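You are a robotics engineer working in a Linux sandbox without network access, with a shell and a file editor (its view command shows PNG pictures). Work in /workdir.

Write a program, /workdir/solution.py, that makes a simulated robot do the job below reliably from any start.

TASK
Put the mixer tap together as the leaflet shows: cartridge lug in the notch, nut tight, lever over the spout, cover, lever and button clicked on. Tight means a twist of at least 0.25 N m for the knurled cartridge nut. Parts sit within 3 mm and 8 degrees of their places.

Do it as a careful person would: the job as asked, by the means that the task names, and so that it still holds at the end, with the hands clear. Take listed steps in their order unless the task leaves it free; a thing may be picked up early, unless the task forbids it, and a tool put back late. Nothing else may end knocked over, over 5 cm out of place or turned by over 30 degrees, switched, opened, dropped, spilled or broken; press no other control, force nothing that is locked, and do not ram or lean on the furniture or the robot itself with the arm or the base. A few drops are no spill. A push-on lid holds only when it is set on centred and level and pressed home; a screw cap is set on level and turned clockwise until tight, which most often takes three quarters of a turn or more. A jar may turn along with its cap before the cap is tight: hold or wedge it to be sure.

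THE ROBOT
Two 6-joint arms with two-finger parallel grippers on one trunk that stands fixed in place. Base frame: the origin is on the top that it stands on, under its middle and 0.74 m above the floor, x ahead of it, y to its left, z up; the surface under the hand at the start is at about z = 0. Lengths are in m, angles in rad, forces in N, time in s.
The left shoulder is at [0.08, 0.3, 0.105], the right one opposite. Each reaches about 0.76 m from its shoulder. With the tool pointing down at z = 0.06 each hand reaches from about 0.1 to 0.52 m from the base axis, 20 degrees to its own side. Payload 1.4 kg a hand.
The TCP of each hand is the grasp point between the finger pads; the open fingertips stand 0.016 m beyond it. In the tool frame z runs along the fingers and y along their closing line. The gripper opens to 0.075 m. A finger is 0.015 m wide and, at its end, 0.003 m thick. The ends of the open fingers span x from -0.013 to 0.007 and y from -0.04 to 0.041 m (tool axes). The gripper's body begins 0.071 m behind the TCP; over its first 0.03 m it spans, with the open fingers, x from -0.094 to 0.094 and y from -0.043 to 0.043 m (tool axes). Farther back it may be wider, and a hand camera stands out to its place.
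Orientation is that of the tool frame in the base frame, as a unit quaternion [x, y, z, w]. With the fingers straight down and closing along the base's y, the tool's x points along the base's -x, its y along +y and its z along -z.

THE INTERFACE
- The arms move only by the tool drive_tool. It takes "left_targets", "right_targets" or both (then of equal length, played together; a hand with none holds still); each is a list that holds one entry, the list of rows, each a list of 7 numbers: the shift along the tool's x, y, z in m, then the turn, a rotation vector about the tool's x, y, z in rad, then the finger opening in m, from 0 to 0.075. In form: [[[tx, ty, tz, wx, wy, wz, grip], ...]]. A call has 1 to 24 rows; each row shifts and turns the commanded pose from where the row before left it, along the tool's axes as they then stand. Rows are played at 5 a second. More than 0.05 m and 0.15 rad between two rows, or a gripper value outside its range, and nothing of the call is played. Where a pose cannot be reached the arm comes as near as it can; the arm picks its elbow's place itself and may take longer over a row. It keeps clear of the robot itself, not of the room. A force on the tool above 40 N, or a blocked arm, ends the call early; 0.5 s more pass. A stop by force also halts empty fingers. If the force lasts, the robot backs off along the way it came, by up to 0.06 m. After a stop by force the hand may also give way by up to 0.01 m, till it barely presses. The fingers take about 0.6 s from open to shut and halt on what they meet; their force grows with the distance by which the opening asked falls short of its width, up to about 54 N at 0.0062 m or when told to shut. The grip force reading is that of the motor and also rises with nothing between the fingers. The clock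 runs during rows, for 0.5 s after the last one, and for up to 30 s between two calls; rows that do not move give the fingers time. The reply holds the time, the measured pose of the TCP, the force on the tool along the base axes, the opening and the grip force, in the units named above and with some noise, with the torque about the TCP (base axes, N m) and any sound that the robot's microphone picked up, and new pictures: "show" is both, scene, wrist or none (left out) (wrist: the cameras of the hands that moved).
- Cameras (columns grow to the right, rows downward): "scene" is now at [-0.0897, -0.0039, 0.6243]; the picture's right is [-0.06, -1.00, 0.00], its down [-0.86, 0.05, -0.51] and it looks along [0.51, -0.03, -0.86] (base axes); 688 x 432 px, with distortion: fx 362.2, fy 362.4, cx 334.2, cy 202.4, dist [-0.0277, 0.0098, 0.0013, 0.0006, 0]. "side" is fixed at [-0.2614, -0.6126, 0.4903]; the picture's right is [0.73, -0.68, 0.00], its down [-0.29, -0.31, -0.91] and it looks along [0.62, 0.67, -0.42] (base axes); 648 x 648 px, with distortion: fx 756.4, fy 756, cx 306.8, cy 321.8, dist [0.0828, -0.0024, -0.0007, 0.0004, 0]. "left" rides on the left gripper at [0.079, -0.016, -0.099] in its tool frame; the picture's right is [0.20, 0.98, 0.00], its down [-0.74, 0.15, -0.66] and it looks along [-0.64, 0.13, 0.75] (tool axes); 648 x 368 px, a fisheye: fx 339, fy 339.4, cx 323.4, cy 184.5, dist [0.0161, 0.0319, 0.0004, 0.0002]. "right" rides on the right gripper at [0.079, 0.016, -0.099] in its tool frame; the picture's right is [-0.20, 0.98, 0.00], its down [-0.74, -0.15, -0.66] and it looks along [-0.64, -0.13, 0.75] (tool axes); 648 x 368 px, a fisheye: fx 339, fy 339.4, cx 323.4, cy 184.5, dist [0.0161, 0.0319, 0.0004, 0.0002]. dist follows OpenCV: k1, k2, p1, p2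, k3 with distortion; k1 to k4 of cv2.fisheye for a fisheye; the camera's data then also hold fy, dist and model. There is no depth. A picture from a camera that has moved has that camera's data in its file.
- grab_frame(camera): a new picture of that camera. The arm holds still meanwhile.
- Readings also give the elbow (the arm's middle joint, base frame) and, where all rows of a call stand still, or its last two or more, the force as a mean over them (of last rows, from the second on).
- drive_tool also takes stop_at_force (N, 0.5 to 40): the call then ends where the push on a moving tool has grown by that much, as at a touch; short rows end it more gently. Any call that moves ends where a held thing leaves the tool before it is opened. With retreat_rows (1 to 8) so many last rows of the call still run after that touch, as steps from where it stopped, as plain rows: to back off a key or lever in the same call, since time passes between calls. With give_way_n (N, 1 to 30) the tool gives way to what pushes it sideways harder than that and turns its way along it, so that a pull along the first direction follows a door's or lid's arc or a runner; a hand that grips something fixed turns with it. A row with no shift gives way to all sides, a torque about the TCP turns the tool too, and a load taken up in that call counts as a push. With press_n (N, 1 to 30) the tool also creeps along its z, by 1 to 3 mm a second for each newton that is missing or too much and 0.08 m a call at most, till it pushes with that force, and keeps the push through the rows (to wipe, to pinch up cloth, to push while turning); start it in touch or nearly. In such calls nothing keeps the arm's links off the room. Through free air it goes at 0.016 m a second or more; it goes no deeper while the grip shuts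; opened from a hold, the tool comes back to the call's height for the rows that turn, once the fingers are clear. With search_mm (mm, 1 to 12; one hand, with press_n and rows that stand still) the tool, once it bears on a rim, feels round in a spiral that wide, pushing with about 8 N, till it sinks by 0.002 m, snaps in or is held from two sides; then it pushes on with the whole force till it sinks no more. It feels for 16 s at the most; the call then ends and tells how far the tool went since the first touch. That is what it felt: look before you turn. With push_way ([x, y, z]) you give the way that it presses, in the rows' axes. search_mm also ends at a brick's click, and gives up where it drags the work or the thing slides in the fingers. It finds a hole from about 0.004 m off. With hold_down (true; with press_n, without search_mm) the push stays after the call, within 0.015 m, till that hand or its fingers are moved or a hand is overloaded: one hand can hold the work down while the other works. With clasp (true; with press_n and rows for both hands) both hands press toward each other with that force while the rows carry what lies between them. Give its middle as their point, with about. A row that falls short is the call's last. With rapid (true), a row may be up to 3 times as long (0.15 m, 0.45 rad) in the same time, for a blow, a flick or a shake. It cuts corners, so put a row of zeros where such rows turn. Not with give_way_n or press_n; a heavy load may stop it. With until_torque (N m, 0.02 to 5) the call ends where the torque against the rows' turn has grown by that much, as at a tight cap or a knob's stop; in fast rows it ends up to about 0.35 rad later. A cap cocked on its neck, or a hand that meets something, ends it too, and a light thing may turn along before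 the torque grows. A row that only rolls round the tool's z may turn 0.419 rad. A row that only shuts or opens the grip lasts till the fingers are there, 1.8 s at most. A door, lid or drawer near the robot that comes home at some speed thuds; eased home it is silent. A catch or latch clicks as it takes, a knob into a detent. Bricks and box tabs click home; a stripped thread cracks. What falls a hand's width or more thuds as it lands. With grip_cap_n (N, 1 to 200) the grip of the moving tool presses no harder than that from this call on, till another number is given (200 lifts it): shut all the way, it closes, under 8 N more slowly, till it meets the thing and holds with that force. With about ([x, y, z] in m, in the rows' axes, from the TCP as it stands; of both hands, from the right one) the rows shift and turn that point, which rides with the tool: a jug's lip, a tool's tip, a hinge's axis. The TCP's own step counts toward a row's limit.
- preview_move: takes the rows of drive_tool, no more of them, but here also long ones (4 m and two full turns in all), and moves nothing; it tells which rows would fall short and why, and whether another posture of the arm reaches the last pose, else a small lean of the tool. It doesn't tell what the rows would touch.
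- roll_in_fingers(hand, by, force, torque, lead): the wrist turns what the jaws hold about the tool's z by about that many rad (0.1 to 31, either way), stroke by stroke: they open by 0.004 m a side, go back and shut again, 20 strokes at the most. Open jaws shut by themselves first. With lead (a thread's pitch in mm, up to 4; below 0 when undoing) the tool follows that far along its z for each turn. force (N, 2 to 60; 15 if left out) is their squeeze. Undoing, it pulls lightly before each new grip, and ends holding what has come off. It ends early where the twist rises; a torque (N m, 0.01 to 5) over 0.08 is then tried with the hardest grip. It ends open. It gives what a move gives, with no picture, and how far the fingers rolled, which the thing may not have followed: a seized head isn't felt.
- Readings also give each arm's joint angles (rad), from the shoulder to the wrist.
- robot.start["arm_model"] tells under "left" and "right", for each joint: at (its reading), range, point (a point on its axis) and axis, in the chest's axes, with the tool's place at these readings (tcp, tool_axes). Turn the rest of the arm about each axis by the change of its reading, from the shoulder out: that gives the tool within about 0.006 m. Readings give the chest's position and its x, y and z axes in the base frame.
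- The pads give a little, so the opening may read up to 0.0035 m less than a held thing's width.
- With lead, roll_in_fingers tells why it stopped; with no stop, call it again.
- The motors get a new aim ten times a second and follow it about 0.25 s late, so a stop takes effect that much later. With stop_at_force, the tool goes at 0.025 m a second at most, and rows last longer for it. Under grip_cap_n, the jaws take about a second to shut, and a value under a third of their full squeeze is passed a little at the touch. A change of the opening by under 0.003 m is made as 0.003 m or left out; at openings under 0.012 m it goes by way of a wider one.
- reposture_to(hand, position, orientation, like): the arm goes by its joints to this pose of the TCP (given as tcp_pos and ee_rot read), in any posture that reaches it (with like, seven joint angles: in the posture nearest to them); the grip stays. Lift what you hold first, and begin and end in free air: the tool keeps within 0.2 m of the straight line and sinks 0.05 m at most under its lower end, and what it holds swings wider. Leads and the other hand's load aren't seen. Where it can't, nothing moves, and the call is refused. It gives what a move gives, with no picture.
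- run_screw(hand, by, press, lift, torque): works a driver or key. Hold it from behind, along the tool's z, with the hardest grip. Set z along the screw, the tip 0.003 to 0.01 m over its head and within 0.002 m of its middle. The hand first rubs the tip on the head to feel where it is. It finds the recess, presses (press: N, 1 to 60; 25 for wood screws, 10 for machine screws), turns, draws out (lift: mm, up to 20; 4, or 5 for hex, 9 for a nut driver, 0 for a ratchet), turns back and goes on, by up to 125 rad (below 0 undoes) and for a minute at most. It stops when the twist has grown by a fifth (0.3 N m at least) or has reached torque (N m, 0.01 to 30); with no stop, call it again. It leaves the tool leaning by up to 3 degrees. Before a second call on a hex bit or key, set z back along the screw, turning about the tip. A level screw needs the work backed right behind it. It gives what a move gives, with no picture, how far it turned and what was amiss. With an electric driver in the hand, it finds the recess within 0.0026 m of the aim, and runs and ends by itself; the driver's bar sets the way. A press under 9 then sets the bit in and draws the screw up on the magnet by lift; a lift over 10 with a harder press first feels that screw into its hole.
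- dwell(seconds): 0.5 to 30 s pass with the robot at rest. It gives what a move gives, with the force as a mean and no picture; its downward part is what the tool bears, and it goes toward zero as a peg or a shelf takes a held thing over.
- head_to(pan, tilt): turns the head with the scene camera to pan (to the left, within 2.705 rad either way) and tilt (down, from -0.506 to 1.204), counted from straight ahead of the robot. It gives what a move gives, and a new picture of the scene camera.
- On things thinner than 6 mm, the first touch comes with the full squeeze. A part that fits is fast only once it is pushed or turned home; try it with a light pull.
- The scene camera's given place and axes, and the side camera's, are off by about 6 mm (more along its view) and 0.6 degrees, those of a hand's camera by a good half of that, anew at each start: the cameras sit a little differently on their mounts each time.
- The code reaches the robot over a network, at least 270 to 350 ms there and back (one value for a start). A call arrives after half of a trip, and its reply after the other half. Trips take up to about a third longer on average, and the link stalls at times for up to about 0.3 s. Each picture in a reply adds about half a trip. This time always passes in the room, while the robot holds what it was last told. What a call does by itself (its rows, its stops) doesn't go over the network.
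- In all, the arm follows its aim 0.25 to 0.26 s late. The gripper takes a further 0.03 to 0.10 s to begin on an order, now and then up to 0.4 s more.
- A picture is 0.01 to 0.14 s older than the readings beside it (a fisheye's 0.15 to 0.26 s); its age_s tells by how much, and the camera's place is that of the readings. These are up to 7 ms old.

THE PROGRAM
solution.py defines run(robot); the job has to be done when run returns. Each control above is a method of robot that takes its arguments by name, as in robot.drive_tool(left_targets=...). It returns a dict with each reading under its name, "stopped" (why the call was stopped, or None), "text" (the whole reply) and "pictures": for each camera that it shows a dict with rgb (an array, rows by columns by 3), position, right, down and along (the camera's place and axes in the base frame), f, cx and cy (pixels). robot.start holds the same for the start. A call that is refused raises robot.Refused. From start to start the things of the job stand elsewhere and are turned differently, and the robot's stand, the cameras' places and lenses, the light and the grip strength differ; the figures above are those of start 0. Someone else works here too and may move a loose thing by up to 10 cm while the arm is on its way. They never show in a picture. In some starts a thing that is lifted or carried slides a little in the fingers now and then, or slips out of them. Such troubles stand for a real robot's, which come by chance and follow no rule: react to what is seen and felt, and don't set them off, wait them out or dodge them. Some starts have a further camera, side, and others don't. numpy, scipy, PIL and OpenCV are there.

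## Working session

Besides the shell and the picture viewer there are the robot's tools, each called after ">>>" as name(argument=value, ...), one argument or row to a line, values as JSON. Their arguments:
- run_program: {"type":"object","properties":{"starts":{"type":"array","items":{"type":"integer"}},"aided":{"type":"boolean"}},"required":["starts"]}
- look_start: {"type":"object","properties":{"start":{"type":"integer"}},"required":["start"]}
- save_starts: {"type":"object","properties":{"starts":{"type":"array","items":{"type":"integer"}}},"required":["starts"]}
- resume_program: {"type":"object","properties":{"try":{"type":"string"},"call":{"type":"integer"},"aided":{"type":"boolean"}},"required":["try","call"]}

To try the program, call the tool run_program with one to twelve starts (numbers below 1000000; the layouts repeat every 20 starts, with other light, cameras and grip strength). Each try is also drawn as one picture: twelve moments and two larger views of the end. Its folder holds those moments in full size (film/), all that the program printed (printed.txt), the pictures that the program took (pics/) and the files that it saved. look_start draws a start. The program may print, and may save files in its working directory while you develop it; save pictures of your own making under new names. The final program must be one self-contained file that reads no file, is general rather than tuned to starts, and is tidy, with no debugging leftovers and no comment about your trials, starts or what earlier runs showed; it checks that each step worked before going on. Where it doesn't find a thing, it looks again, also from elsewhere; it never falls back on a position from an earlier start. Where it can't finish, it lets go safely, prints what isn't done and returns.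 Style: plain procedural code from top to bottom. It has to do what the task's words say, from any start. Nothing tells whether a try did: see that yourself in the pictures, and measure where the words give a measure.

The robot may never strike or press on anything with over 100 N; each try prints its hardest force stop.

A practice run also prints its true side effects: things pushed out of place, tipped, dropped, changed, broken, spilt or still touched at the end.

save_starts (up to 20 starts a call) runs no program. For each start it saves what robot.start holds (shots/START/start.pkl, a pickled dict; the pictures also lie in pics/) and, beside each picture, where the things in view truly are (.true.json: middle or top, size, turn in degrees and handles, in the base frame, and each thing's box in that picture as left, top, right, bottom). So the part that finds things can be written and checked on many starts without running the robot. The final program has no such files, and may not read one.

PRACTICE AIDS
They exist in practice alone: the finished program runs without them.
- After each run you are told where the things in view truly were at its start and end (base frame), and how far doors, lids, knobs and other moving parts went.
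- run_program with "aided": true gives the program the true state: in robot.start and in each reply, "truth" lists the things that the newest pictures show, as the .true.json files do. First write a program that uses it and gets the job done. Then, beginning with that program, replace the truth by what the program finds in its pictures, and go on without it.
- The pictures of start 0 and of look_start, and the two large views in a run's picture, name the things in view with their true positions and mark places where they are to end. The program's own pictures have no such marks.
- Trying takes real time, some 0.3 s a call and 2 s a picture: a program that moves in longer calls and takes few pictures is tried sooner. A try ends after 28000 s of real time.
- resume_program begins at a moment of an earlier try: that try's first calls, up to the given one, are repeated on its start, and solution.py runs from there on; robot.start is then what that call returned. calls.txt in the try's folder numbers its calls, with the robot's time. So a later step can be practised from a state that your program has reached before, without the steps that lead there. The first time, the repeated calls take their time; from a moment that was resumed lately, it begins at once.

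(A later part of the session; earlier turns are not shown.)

```bash
cd /workdir; cat src/e_motion.py src/f_plan.py
```

```text
# ---------------------------------------------------------------- keeping clear

LINK_BALLS = np.array([[0, 0, 0, -70, 60], [0, 0, 0, 0, 62]] + [[1, 0, 0, z, 46] for z in (60, 110, 160, 210, 264)]
                      + [[2, 20, 0, 45, 48]] + [[2, x, 0, 60, 36] for x in (75, 120, 165, 205)]
                      + [[3, 0, 0, 0, 42], [3, 0, 0, -70, 42], [3, 45, 0, -70, 36], [5, 0, 0, -45, 38],
                         [6, 79, 0, -99, 26]])  # link, place, radius
ARM_BALLS = len(LINK_BALLS)
BODY_BALLS = np.array([[x, y, -90, 26] for x in (-70, -40, -5) for y in (-22, 22)] + [[40, 0, -108, 20]])
FINGER_BALLS = np.array([[1, 1, 11, 5], [-3, 2, 0, 8], [-14, 3, -12, 10], [-2, 3, -16, 10], [-6, 8, -38, 14],
                         [-34, 6, -38, 16], [-6, 11, -60, 16], [-44, 10, -60, 18], [-76, 11, -62, 18]])
POLE = np.array([[0.03 - 0.2 * z, 0, z, 0.065 if z < 0.1 else 0.04] for z in np.arange(0.02, 0.62, 0.05)])


def held_by(hand):
    return next((name for name in PARTS if PARENT.get(name) == hand), None)


def load_balls(name):
    """Balls that fill a part, in its own axes."""
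    balls = [[0, 0, z, outer] for _, _, outer, z0, z1 in SHAPES[name]["tubes"]
             for z in np.linspace(min(z0 + outer / 2, z1), max(z1 - outer / 2, z0), 2)]
    return np.array(balls + [[x * MM, 0, 19 * MM, 11 * MM] for x in (35, 55, 76) if name == "lever"])


def arm_balls(hand, q, opening, load=None):
    frames = links(hand, q)
    balls = [np.r_[put(frames[link], np.array(rest[:3]) * MM), rest[3] * MM] for link, *rest in LINK_BALLS.tolist()]
    fingers = FINGER_BALLS * MM + [0, opening / 2, 0, 0]
    own = np.vstack([BODY_BALLS * MM, fingers, fingers * [1, -1, 1, 1]])
    if load:
        carried = load_balls(load[0])
        own = np.vstack([own, np.c_[put(load[1], carried[:, :3]), carried[:, 3]]])
    return np.vstack([balls, np.c_[put(frames[6], own[:, :3]), own[:, 3]]])


def load_of(hand):
    name = held_by(hand)
    return name and (name, LOCAL[name])


def gap(some, others):
    return (np.linalg.norm(some[:, None, :3] - others[:, :3], axis=2) - some[:, 3:] - others[:, 3]).min()


def surroundings(hand, skip=(), alone=False):
    """What an arm has to keep clear of: the things that no hand holds, the camera's pole and the other arm."""
    things = [(SHAPES[name], inv(pose(name))) for name in ("tap", "rod stand", *PARTS)
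              if name in LOCAL and name not in skip and PARENT[name] not in HANDS]
    other = HANDS[hand == "left"]
    balls = arm_balls(other, true_joints(other), NOW[other + " opening"], load_of(other))
    return things, np.vstack([POLE, balls[:2] if alone else balls + [0, 0, 0, 0.03]])


def clearance(hand, q, opening, around, load=None, floor=TRAY_FLOOR):
    """The least room between an arm and everything else. The leaflet leans back behind the trays."""
    if joint_room(q) < 0:
        return -1.0
    balls = arm_balls(hand, q, opening, load)
    moving, radius = balls[2:, :3], balls[2:, 3]
    room = min((moving[:, 2] - radius).min() - floor, gap(balls[2:], around[1]), gap(balls[14:], balls[:6]))
    if "left tray" in LOCAL:
        middle = (LOCAL["left tray"][:3, 3] + LOCAL["right tray"][:3, 3]) / 2
        before = (middle[0] + 0.147 + 0.7 * moving[:, 2] - moving[:, 0]) / np.hypot(1, 0.7)
        beside = np.maximum(np.abs(moving[:, 1] - middle[1]) - 0.215, moving[:, 2] - 0.27)
        room = min(room, (np.maximum(before, beside) - radius).min())
    for model, T in around[0]:
        room = min(room, (distance(model, put(T, moving)) - radius).min())
    return room


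def route(hand, goal, room=0.025):
    """Joint waypoints to a goal. Near either end the room may be as small as it is there."""
    start, around = true_joints(hand), surroundings(hand)
    opening = max(NOW[hand + " opening"], NOW[hand + " grip"])

    def free(q):
        return clearance(hand, q, opening, around, load_of(hand))

    ends = [(q, free(q) - 0.002) for q in (start, goal)]

    def open_way(a, b):
        way = np.linspace(a, b, int(np.abs(a - b).max() / 0.05) + 2)
        return all(free(q) > min(room, *(there + 0.04 * np.abs(q - end).max() for end, there in ends))
                   for q in RANDOM.permutation(way))

    if open_way(start, goal):
        return [goal]
    for size in (0.15, 0.3, 0.5, 0.8):
        lift = [0, -size / 2, -size / 2, 0, 0, 0]
        ways = [[between_joints + lift + RANDOM.normal(0, size / 2, 6) for between_joints in middles]
                for middles in ([(start + goal) / 2], [start], [goal], [start, goal]) for _ in range(30)]
        for way in sorted(ways, key=lambda w: np.linalg.norm(np.diff([start, *w, goal], axis=0), axis=1).sum()):
            if all(map(open_way, [start] + way, way + [goal])):
                return way + [goal]
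    raise Trouble(f"the {hand} arm finds no free way")


# ---------------------------------------------------------------- moving
# The joints stick: they trail their aim by DRAG, and a short kick of the aim beyond BREAKAWAY makes them creep.

DRAG = np.array([0.35, 0.8, 0.8, 0.8, 0.8, 0.9]) * DEG
SAG = np.array([0, 0.25, 0.1, 0, 0, 0]) * DEG
BREAKAWAY = {hand: np.tile(np.array([0.9, 1.75, 1.85, 1.7, 1.8, 1.7]) * DEG, (2, 1)) for hand in HANDS}


def play(hand, aims, grip=None, **options):
    """Leads the arm's aim through these joint readings, at least one row for each."""
    NOW[hand + " grip"] = grip = float(np.clip(NOW[hand + " grip"] if grip is None else grip, 0, 0.075))
    rows = []
    for q in np.clip(aims, LOWEST, HIGHEST):
        here, goal = tool_at(hand, NOW[hand + " aim"]), tool_at(hand, q)
        d = twist(inv(here) @ goal)
        count = int(max(np.linalg.norm(d[:3]) / 0.048, np.linalg.norm(d[3:]) / 0.145)) + 1
        way = [between(here, goal, i / count) for i in range(count + 1)]
        rows += [[*twist(inv(a) @ b).tolist(), grip] for a, b in zip(way, way[1:])]
        NOW[hand + " aim"] = q
    for first in range(0, len(rows), 24):
        reply = NOW["robot"].drive_tool(**{hand + "_targets": [rows[first:first + 24]]}, **options)
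        take_reply(reply)
        if reply["stopped"] or "out of reach" in reply["text"]:
            NOW[hand + " aim"], NOW[hand + " stopped"] = NOW[hand + " joints"], True
            raise Trouble(f"the {hand} arm was stopped ({reply['stopped'] or 'out of reach'})")
    return reply


def restate_aim(hand):
    """After a stop the arm's aim is only roughly known, so it is set anew once the hand is in free air."""
    NOW[hand + " aim"] = np.clip(rest(hand), LOWEST + 0.02, HIGHEST - 0.02)
    T = read_pose(hand, NOW[hand + " aim"])
    try:
        take_reply(NOW["robot"].reposture_to(hand=hand, position=T[:3, 3].tolist(), like=NOW["reply"][hand + "_joint angles"],
                                             orientation=Rotation.from_matrix(T[:3, :3]).as_quat().tolist()))
    except NOW["robot"].Refused:
        pass


def rest(hand):
    """The aim at which the joints stay where they are."""
    return NOW[hand + " joints"] - SAG


def set_grip(hand, opening, **options):
    return play(hand, [NOW[hand + " aim"]] * 2, opening, **options)


def aim_for(hand, q):
    """The aim that brings a joint without friction to these true angles."""
    return q - yielding(hand, q) - joint_error(hand) - SAG


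def follow(hand, path, grip=None, **options):
    """Moves through true joint angles, with the aim so far ahead as the joints drag."""
    if np.isnan(path).any():
        raise Trouble(f"the {hand} arm cannot reach there")
    way = np.clip(np.diff([true_joints(hand), *path], axis=0) / (0.15 * DEG), -1, 1)
    aims = np.array([aim_for(hand, q) for q in path]) + way * BACKLASH * np.eye(6)[0]
    return play(hand, [*(aims + way * DRAG), aims[-1] + way[-1] * DRAG, aims[-1]], grip, **options)


def travel(hand, goal, grip=None, room=0.025):
    """Goes to true joint angles by a free way."""
    if NOW.pop(hand + " stopped", False):
        restate_aim(hand)
    path, a = [], true_joints(hand)
    for b in route(hand, goal, room):
        for count in range(1, 80):
            way = np.linspace(a, b, count + 1)
            steps = np.array([twist(inv(tool_at(hand, p)) @ tool_at(hand, q)) for p, q in zip(way, way[1:])])
            if np.linalg.norm(steps[:, :3], axis=1).max() < 0.036 and np.linalg.norm(steps[:, 3:], axis=1).max() < 0.11:
                break
        path, a = path + list(way[1:]), b
    if len(path) > 1:
        path.insert(-1, 0.3 * path[-2] + 0.7 * path[-1])
    return follow(hand, path, grip)


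def glide(hand, goal, step=0.008, grip=None, **options):
    """Moves the tool along a straight line."""
    start = pose(hand)
    d = twist(inv(start) @ goal)
    count = int(max(np.linalg.norm(d[:3]) / step, np.linalg.norm(d[3:]) / 0.06)) + 1
    return follow(hand, [joints_for(hand, between(start, goal, (i + 1) / count)) for i in range(count)], grip, **options)


def kick(hand, wanted):
    """Makes the joints creep by these small angles, and learns how hard each has to be kicked."""
    before, way = NOW[hand + " joints"], np.sign(wanted) * (np.abs(wanted) > 0.04 * DEG)
    wanted[0] += abs(way[0]) * NOW[hand + " slack"] + way[0] * BACKLASH
    wanted = np.clip(wanted, -0.9 * DEG, 0.9 * DEG)
    entry = (way > 0).astype(int), np.arange(6)
    play(hand, [rest(hand) + way * BREAKAWAY[hand][entry] + np.abs(way) * wanted / 0.65, rest(hand) + wanted])
    short = way * (wanted - NOW[hand + " joints"] + before)
    BREAKAWAY[hand][entry] = np.clip(BREAKAWAY[hand][entry] + np.clip(0.5 * short, -0.15 * DEG, 0.08 * DEG),
                                     1.5 * DRAG, 3.2 * DRAG)


def settle(hand, goal, point=np.eye(4), within=0.5 * MM, rounds=8):
    """Creeps until a frame that rides on the tool has the goal pose, minding its place more than its turn."""
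    for _ in range(rounds):
        here = pose(hand) @ point
        scale = np.array([1, 1, 0.7, 0.05, 0.05, 0.05])
        miss = twist(inv(here) @ goal) * scale
        if np.linalg.norm(miss) < within:
            return True
        J = scale[:, None] * (adjoint(inv(here)) @ jacobian(hand, true_joints(hand)))
        cost = np.diag([0.02, 0.02, 0.02, 0.008, 0.008, 0.004]) * min(1, 1.5 * MM / np.linalg.norm(miss))
        kick(hand, np.linalg.solve(J.T @ J + cost ** 2, J.T @ miss))
    return False


STIFFNESS = np.array([70, 80, 80, 15, 15, 15])  # N m for each radian by which a joint lags its aim


def bear(hand, tools, spot, force, hold=2, **options):
    """Leads the tool through these poses while it pushes down at a spot with this force."""
    path = np.array([joints_for(hand, tool) for tool in tools])
    way = np.clip(np.diff(path, axis=0, prepend=path[:1]) / (0.15 * DEG), -1, 1)
    load = np.r_[0, 0, -force, -force * spot[1], force * spot[0], 0]
    aims = [aim_for(hand, q) + jacobian(hand, q).T @ load / STIFFNESS for q in path]
    return play(hand, [*(aims + way * DRAG)] + aims[-1:] * hold, **options)


# ---------------------------------------------------------------- choosing grips

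#               height of the fingertips on the part, its width there, the height of its foot on the tap, the rim it passes
FITTING = {"seal": (5.5, 33.6, 84, 112), "cartridge": (29, 24.4, 96, 112), "nut": (8, 50, 103.5, 154),
           "cover": (12, 57.2, 100, 154), "lever": (7, 42, 138, 154), "button": (3, 18.6, 163, 169),
           "rod": (82, 13.4, 40, 72)}
KEYED = ("cartridge", "lever")
TUBE = -44 * MM
PARKED = {hand: np.array([side * 0.35, -0.1, 1.1, 1.35, 0, 0]) for hand, side in zip(HANDS, (1, -1))}


def seat(name, height=None):
    """The pose on the tap of a part that is home, or of one whose foot is at this height."""
    return shift(TUBE if name == "rod" else 0, 0, FITTING[name][2] * MM if height is None else height)


def grip_frame(tips, yaw, lean):
    """The tool's pose in the axes of an upright thing that it holds, leaning, with its fingertips at this height."""
    height = tips + 0.005 * np.sin(lean) + 0.006 * np.cos(lean)
    return upright(0, 0, height, yaw) @ turn(1, -lean) @ DOWN @ shift(-0.002, 0, -0.010)


def open_for(name):
    return min(FITTING[name][1] * MM + 0.026, 0.075)


def ease(hand, tool, rises, opening, around):
    """How comfortably an arm holds a pose and these heights above it: below 0 where it cannot."""
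    joints = [joints_for(hand, shift(z=rise) @ tool) for rise in rises]
    room = min(map(joint_room, joints))
    if room < 0.07:
        return -1.0
    free = min(clearance(hand, q, opening, around, floor=-0.005) for q in joints)
    return -1.0 if free < 0.002 else min(room, 0.3) + 20 * min(free, 0.012)


def ease_on_table(hand, name, place, yaw, lean, around):
    if name == "lever" and abs(np.sin(yaw - heading(place))) > 0.6:
        return -1.0
    tool = shift(*place[:3, 3]) @ grip_frame(FITTING[name][0] * MM, yaw, lean)
    return ease(hand, tool, (0, 0.045), open_for(name), around)


def ease_on_tap(hand, name, yaw, lean, around):
    tips, width, foot, rim = np.array(FITTING[name]) * MM
    low = {"seal": rim - tips + 0.003, "rod": rim - 0.012}.get(name, foot)
    tool = shift(*(pose("tap") @ seat(name, low))[:3, 3]) @ grip_frame(tips, yaw, lean)
    return ease(hand, tool, (0, rim - low + 0.015), min(width + 0.012, 0.075), around)


def choose_grip(name, place=None):
    """The hand, lean and yaws at the part and at the tap that do best for bringing it there, with their worth."""
    place = pose(name) if place is None else place
    yaws, best = np.arange(-150, 151, 10) * DEG, (0, None)
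    for hand in HANDS:
        around = surroundings(hand, skip=(name,), alone=True)
        for lean in np.arange(10, 56, 5) * DEG:
            there = yaws + (wrap(heading(pose("tap")) - heading(place)) if name in KEYED else 0)
            put_ease = np.array([ease_on_tap(hand, name, yaw, lean, around) for yaw in there])
            for i, yaw in enumerate(yaws):
                j = i if name in KEYED else np.argmax(put_ease)
                if put_ease[j] - 0.4 * lean + 1 > best[0] and put_ease[j] > 0:
                    take_ease = ease_on_table(hand, name, place, yaw, lean, around)
                    worth = min(take_ease, put_ease[j]) + 0.1 * max(take_ease, put_ease[j]) - 0.4 * lean + 0.9
                    if take_ease > 0 and worth > best[0]:
                        best = worth, (hand, lean, yaw, there[j])
    return best


def viewing_joints(hand, spot, away, worth):
    """Joint angles at which a hand's camera sees a spot past its fingers, from this far away.

    Among the poses with room around them it takes the one of most worth(way, q), `way` pointing to the camera.
    """
    around, options = surroundings(hand), []
    for bearing, height, roll, far, aside in RANDOM.uniform((-np.pi, 0.15, -1.5, 0.9, 0.05), (np.pi, 1.4, 1.5, 1.25, 0.3), (3000, 5)):
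        toward = upright(*spot, bearing) @ turn(1, np.pi / 2 + height) @ turn(2, np.pi / 2 + roll)
        q = joints_for(hand, toward @ shift(z=-far * away) @ turn(0, -aside) @ inv(LOCAL[hand + " camera"]))
        if joint_room(q) > 0.1:
            options.append((worth(-toward[:3, 2], q) - far, q))
    options.sort(key=lambda option: -option[0])
    return next((q for _, q in options if clearance(hand, q, 0.075, around) > 0.03), None)
```

```bash
cd /workdir; cat src/g_steps.py src/dbg.py src/xlib.py src/x9.py
```

```text
# ---------------------------------------------------------------- handling a part

def other_hand(hand):
    return HANDS[hand == "left"]


def park(hand):
    if np.abs(true_joints(hand) - PARKED[hand]).max() > 0.1:
        travel(hand, PARKED[hand], 0.075)


def calibrate(hand):
    """Learns the errors of an arm from a few unlike views of its tray and of the tap."""
    seen = [true_joints(hand)]
    park(other_hand(hand))
    for name in (hand + " tray", "tap", hand + " tray"):
        q = viewing_joints(hand, pose(name)[:3, 3], 0.27,
                           lambda way, q: way[2] + min(1.5, *(np.linalg.norm(q - before) for before in seen)))
        if q is not None:
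            seen.append(q)
            travel(hand, q, 0.075, 0.035)
            look(hand, hand + " fingers")


def take(name, hand, lean, yaw):
    """Grips a part where it stands and lifts it."""
    def tool(rise):
        return shift(*pose(name)[:3, 3]) @ shift(z=rise) @ grip_frame(FITTING[name][0] * MM, yaw, lean)

    park(other_hand(hand))
    travel(hand, joints_for(hand, tool(0.045)), open_for(name))
    if look(hand, name)[name] < FOUND:
        cheat()
        travel(hand, joints_for(hand, tool(0.045)))
        look(hand, name)
    glide(hand, tool(0))
    look(hand, name)
    settle(hand, tool(0), within=1.0 * MM, rounds=4)
    set_grip(hand, 0, grip_cap_n=SQUEEZE[name])
    rehang(name, hand)
    middle = put(LOCAL[name], np.array([0, 0, FITTING[name][0] * MM + 0.005]))
    LOCAL[name] = shift(y=-middle[1]) @ LOCAL[name]
    loosen(name, spread(0.7, 0.4, 1.2, 1.5))
    glide(hand, shift(z=0.045) @ pose(hand), 0.012)
    look(hand, name)


def goal_for(name, height, yaw=None):
    """The pose of a part over its place with its foot at this height. A round one keeps its yaw unless told."""
    T = pose("tap") @ seat(name, height)
    return T if name in KEYED else T @ turn(2, wrap((heading(pose(name)) if yaw is None else yaw) - heading(T)))


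def tool_for(name, height, yaw=None):
    return goal_for(name, height, yaw) @ inv(LOCAL[name])


def line_up(name, hand, height, within=0.5 * MM):
    """Brings the held part exactly over its place."""
    glide(hand, tool_for(name, height), 0.005)
    settle(hand, goal_for(name, height), LOCAL[name], 1.0 * MM, 3)
    look(hand, name)
    settle(hand, goal_for(name, height), LOCAL[name], within, 6)


def carry(name, hand, lean, yaw):
    """Carries the held part over the tap, where the hand is to have this yaw."""
    rim = FITTING[name][3] * MM
    spin = yaw - heading(relative(hand, name) @ inv(grip_frame(0, 0, lean)))
    travel(hand, joints_for(hand, tool_for(name, rim + 0.02, spin)))
    look(hand, name)
    line_up(name, hand, rim + 0.003)


def height_on_tap(name):
    return relative(name, "tap")[2, 3]


def lower(name, hand, bottom, step=0.0025):
    """Creeps down with the held part. Where it catches on a rim it feels about with a light push."""
    top = height_on_tap(name)
    for height in np.linspace(top, bottom, int(round((top - bottom) / step)) + 1)[1:]:
        settle(hand, goal_for(name, height), LOCAL[name], 0.7 * MM, 2)
        show(f"lower {height / MM:.1f}", name)
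        for radius in (1 * MM, 2 * MM, 3 * MM):
            if height_on_tap(name) < height + 0.003:
                break
            goal = goal_for(name, height_on_tap(name))
            circle = [shift(radius * np.cos(a), radius * np.sin(a)) @ goal for a in np.arange(11) * np.pi / 4]
            bear(hand, [T @ inv(LOCAL[name]) for T in circle + [goal]], goal[:3, 3], 4)
            show(f"felt {radius / MM:.1f}", name)
        if height_on_tap(name) > height + 0.003:
            return False
    return True


def push_home(name, hand, forces, twists=(0, 0)):
    """Pushes the held part down ever harder, turning it to and fro by these degrees, till it clicks. Then it eases off."""
    goal, clicked = goal_for(name, height_on_tap(name)), False
    tools = [goal @ turn(2, angle * DEG) @ inv(LOCAL[name]) for angle in twists]
    for force in forces:
        clicked = "snap" in bear(hand, tools, goal[:3, 3], force)["text"]
        show(f"push {force}", name)
        if clicked:
            break
    tools = tools[-1:]
    bear(hand, tools, goal[:3, 3], force / 2, hold=0)
    bear(hand, tools, goal[:3, 3], 0)
    show("eased", name)
    return clicked


def let_go(name, hand):
    """Opens the fingers and draws them up clear of the tap."""
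    set_grip(hand, min(FITTING[name][1] * MM + 0.014, 0.075))
    believe(name, "tap", seat(name), spread(0.7, 2, 0.7, 3))
    glide(hand, shift(z=0.045) @ pose(hand), 0.012)


def twist_on_tap(hand):
    """The torque about the tap's axis that holds the hand back from turning clockwise."""
    reply = NOW["reply"]
    return reply[hand + "_ft_torque"][2] + np.cross(pose(hand)[:3, 3] - pose("tap")[:3, 3], reply[hand + "_wrist_force"])[2]


def screw_nut(hand, lean):
    """Runs the nut down in strokes of the whole arm about the tap's axis, the last of it in short steps till it is tight."""
    def tool(yaw):
        height = max(NUT_START - NUT_PITCH * turned / (2 * np.pi), FITTING["nut"][2] * MM)
        return shift(*(pose("tap") @ seat("nut", height))[:3, 3]) @ grip_frame(FITTING["nut"][0] * MM, yaw, lean)

    def tool_yaw():
        return heading(pose(hand) @ inv(grip_frame(0, 0, lean)))

    def sweep(a, b):
        return [tool(yaw) for yaw in np.linspace(a, b, int(abs(a - b) / 0.13) + 2)]

    def regrip(yaw):
        play(hand, [rest(hand)], 0.066)
        if NOW.pop(hand + " stopped", False):
            restate_aim(hand)
        follow(hand, [joints_for(hand, T) for T in sweep(tool_yaw(), yaw)[1:]])
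        settle(hand, tool(yaw), within=1.5 * MM, rounds=4)
        set_grip(hand, 0, grip_cap_n=200)
        return tool_yaw()

    turned, axis, around = 0.0, pose("tap")[:3, 3], surroundings(hand, skip=("nut", "cartridge"))
    first = last = tool_yaw()
    while first < 2.6 and ease(hand, tool(first + 0.08), (-0.004,), 0.066, around) > 0.1:
        first += 0.08
    while last > -2.6 and ease(hand, tool(last - 0.08), (-0.004,), 0.066, around) > 0.1:
        last -= 0.08
    believe("nut", "tap", seat("nut"), spread(0.5, 2, 0.5, 1))
    while turned < FREE_TURN - 0.3:
        yaw = regrip(first)
        try:
            bear(hand, sweep(yaw, max(last, yaw - FREE_TURN + turned)), axis, 1.5, hold=0, until_torque=0.6)
        except Trouble:
            break
        finally:
            turned += yaw - tool_yaw()
            print(f"   turned {turned / 2 / np.pi:.2f} yaw {tool_yaw() / DEG:.1f} of {first / DEG:.0f} {last / DEG:.1f} torque {twist_on_tap(hand):.2f} z {(inv(tool(tool_yaw())) @ pose(hand))[:3, 3] / MM}")
    while turned < 10 * np.pi:
        yaw = start = regrip(0.85 * first + 0.15 * last)
        while yaw > 0.15 * first + 0.85 * last:
            step = 7 * DEG if twist_on_tap(hand) < 0.2 else 1.5 * DEG
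            bear(hand, [tool(yaw), tool(yaw - step)], axis, 1.5, hold=0)
            yaw -= step
            print(f"   fine {(turned + start - yaw) / 2 / np.pi:.2f} lag {(tool_yaw() - yaw) / DEG:.1f} torque {twist_on_tap(hand):.2f} z {(inv(tool(tool_yaw())) @ pose(hand))[:3, 3] / MM}")
            if twist_on_tap(hand) > 0.55:
                play(hand, [rest(hand)])
                return
        turned += start - tool_yaw()
    raise Trouble("the nut does not get tight")


SQUEEZE = {"seal": 25, "cartridge": 30, "nut": 25, "cover": 200, "lever": 200, "button": 200, "rod": 25}
NUT_START, NUT_PITCH, FREE_TURN = 108 * MM, 1.5 * MM, 2.8 * 2 * np.pi


# ================================================================ DEV ONLY
import pickle, time, os
np.set_printoptions(precision=2, suppress=True, linewidth=220)
TRUE_NAME={'tap':'tap body','seal':'seal plate','cartridge':'tap cartridge','rod':'waste rod','nut':'knurled cartridge nut','cover':'dome cover','lever':'tap lever','button':'lever button','left tray':'green cartridge tray','right tray':'green lever tray'}
DBG=dict(calls=0,truth={},log=[],pics=0,t0=time.time(),draw=True)
def true_pose(name,truth=None):
    t=(truth or DBG['truth'])[TRUE_NAME[name]]; yaw=np.radians(t['yaw']-90); c=np.array(t['centre']); c[2]=t['foot_top_z'][0]
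    return upright(*c,yaw)@shift({'tap':-0.0243,'lever':-0.0325,'cartridge':0.0015}.get(name,0))
class Spy:
    def __init__(s,robot): s.r=robot; s.start=robot.start; s.Refused=robot.Refused; s.note(robot.start)
    def note(s,r):
        DBG['fresh']=[t['name'] for t in r.get('truth') or []]
        for t in r.get('truth') or []: DBG['truth'][t['name']]=t
    def __getattr__(s,n):
        def f(**k):
            r=getattr(s.r,n)(**k); DBG['calls']+=1; s.note(r)
            extra=[l for l in r['text'].split('\n') if l.strip() and not l.startswith(('left_','right_','chest','head','time_s')) and 'joints allow' not in l]
            if extra and n!='grab_frame': print('   !',DBG['calls'],n,' | '.join(extra)[:260])
            DBG['log'].append(dict(n=n,call=DBG['calls'],k=k,r={a:b for a,b in r.items() if a!='pictures'},aim={h:NOW.get(h+' aim') for h in HANDS}))
            return r
        return f
def state(): return dict(NOW={k:v for k,v in NOW.items() if k not in('robot','reply')},COVARIANCE=COVARIANCE.copy(),PARENT=dict(PARENT),LOCAL=dict(LOCAL),JOINT_ERROR={k:v.copy() for k,v in JOINT_ERROR.items()},BREAKAWAY={k:v.copy() for k,v in BREAKAWAY.items()},calls=DBG['calls'],truth=dict(DBG['truth']),reply={k:v for k,v in NOW['reply'].items() if k!='pictures'})
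def checkpoint(tag):
    pickle.dump(state(),open(f'cp_{tag}.pkl','wb')); pickle.dump(DBG['log'],open('log.pkl','wb'))
    print(f"== {tag}: call {DBG['calls']} sim {NOW['reply']['time_s']:.0f}s real {time.time()-DBG['t0']:.0f}s cpu {time.process_time():.0f}s pics {DBG['pics']}")
def restore(s,robot=None):
    if isinstance(s,str): s=pickle.load(open(s,'rb'))
    NOW.update(s['NOW']); NOW['robot']=robot; NOW['reply']=s['reply']; COVARIANCE[:]=s['COVARIANCE']
    for k in ('PARENT','LOCAL','JOINT_ERROR','BREAKAWAY'): globals()[k].clear(); globals()[k].update({a:(b.copy() if hasattr(b,'copy') else b) for a,b in s[k].items()})
    DBG['calls']=s['calls']; DBG['truth']={**s['truth'],**DBG['truth']}
    for h in HANDS: SHAPES[h+' fingers']=finger_shape(NOW[h+' opening'])
def drawing(picture,camera,names,scale=1.5):
    im=cv2.resize(picture['rgb'][:,:,::-1],None,fx=scale,fy=scale,interpolation=cv2.INTER_CUBIC)
    for n in names:
        if n not in LOCAL: continue
        seen=relative(n,camera+' camera'); rows=visible_edges(picture,camera+' camera',n,seen)
        for u in project(picture,put(seen,rows[:,:3])): cv2.circle(im,tuple((((u+0.5)*scale-0.5)*16).astype(int).tolist()),14,(255,0,255),-1,cv2.LINE_AA,4)
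    return im[::-1,::-1].copy() if camera in HANDS else im
def mmdeg(d): return np.r_[d[:3]/MM,d[3:]/DEG]
def sds(C): return mmdeg(np.sqrt(np.abs(np.diag(C))))
def err(name):
    if name not in TRUE_NAME or TRUE_NAME[name] not in DBG.get('fresh',()): return ''
    T=true_pose(name); P=pose(name)
    return f"err {((P-T)[:3,3]/MM).round(1)} yaw {wrap(heading(P)-heading(T))/DEG:.0f} tilt {tilt(P)/DEG:.1f}/{DBG['truth'][TRUE_NAME[name]]['tilt']}"
_look=look
def look(camera,*names,picture=None):
    picture=picture or photograph(camera); before=state(); out=_look(camera,*names,picture=picture); k=DBG['pics']; DBG['pics']+=1
    os.makedirs('dbg',exist_ok=True)
    pickle.dump(dict(state=before,camera=camera,names=names,picture={a:b for a,b in picture.items() if isinstance(a,str)}),open(f'dbg/{k:03d}.pkl','wb'))
    if DBG['draw']: cv2.imwrite(f'dbg/{k:03d}.jpg',drawing(picture,camera,out))
    if DBG.get('verbose',1): print(f'  pic {k} c{DBG["calls"]} {camera}:','|'.join(f'{n[:7]} {s:.2f}{" "+err(n) if n in names and s else ""}' for n,s in out.items()))
    return out
def from_truth(robot):
    for n in TRUE_NAME:
        T=true_pose(n)
        if 'tray' in n: T=upright(*T[:2,3],0)
        believe(n,None,T,spread(1,0.2,0.1,1) if n not in PARTS else spread(1,0.3,0.2,2))
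    believe('rod stand',None,LOCAL['rod'].copy(),spread(1,0.3,0.2,2))
def show(tag,name,ref='tap'):
    d=mmdeg(twist(inv(seat(name))@relative(name,ref))); r=NOW['reply']; h=PARENT[name] if PARENT[name] in HANDS else 'left'
    print(f'   {tag} c{DBG["calls"]} rel {d.round(1)} sd {sds(doubt(name,ref))[:4].round(2)} F {r[h+"_wrist_force"]} w {r[h+"_gripper_width"]}')
def tru(name):
    t=DBG['truth'][TRUE_NAME[name]]; print('   TRUE',name,((inv(true_pose('tap')@seat(name,0))@true_pose(name))[:3,3]/MM).round(1),'yaw',t['yaw']-DBG['truth']['tap body']['yaw'],'tilt',t['tilt'],t['foot_top_z'],TRUE_NAME[name] in DBG['fresh'],'tap',DBG['truth']['tap body']['centre'],DBG['truth']['tap body']['yaw'])
def start(robot):
    robot=Spy(robot); begin(robot); from_truth(robot); P=robot.start['pictures']
    look('scene',picture=P['scene'])
    for h in HANDS: fit(P[h],h+' camera',[h+' fingers']); look(h,picture=P[h])
    return robot
def resume(robot,path):
    robot=Spy(robot); restore(path,robot); return robot
def cheat():
    photograph('scene')
    for n in ('tap',*PARTS):
        if PARENT[n] is None and np.linalg.norm((true_pose(n)-pose(n))[:2,3])>0.006: print('MOVED',n); believe(n,None,true_pose(n),spread(1,0.3,0.2,2))
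def one(name):
    cheat(); plan=choose_grip(name)[1]
    if plan is None: print('NO GRIP',name); return
    hand,lean,yaw,there=plan; print(name,hand,lean/DEG,yaw/DEG,there/DEG)
    take(name,hand,lean,yaw); carry(name,hand,lean,there); show('over',name); tru(name); checkpoint(name+'_over')
    if name=='seal': lower(name,hand,0.1085)
    if name=='cartridge': lower(name,hand,0.1025); push_home(name,hand,(8,18),(0,3,5,2,-2,-3,0))
    if name=='nut': glide(hand,tool_for(name,0.122),0.005); line_up(name,hand,0.120); tru(name); lower(name,hand,0.1075); screw_nut(hand,lean)
    if name=='cover': glide(hand,tool_for(name,0.133),0.005); line_up(name,hand,0.131); glide(hand,tool_for(name,0.108),0.003); lower(name,hand,0.101); push_home(name,hand,(14,20,25,30,35))
    if name=='lever': lower(name,hand,0.138); look(hand,name); tru(name); push_home(name,hand,(5,10,15,20,25,30,35))
    if name=='button': lower(name,hand,0.163); look(hand,name); tru(name); push_home(name,hand,(5,10,15,20,25,30))
    if name=='rod': lower(name,hand,0.058,0.005)
    let_go(name,hand); look(hand,name); show('end',name); tru(name); checkpoint(name)
def run(robot):
    try: main(robot)
    finally: checkpoint('last')
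def main(robot):
    start(robot)
    for h in HANDS: calibrate(h)
    for name in PARTS: one(name)
    for h in HANDS: park(h)
```

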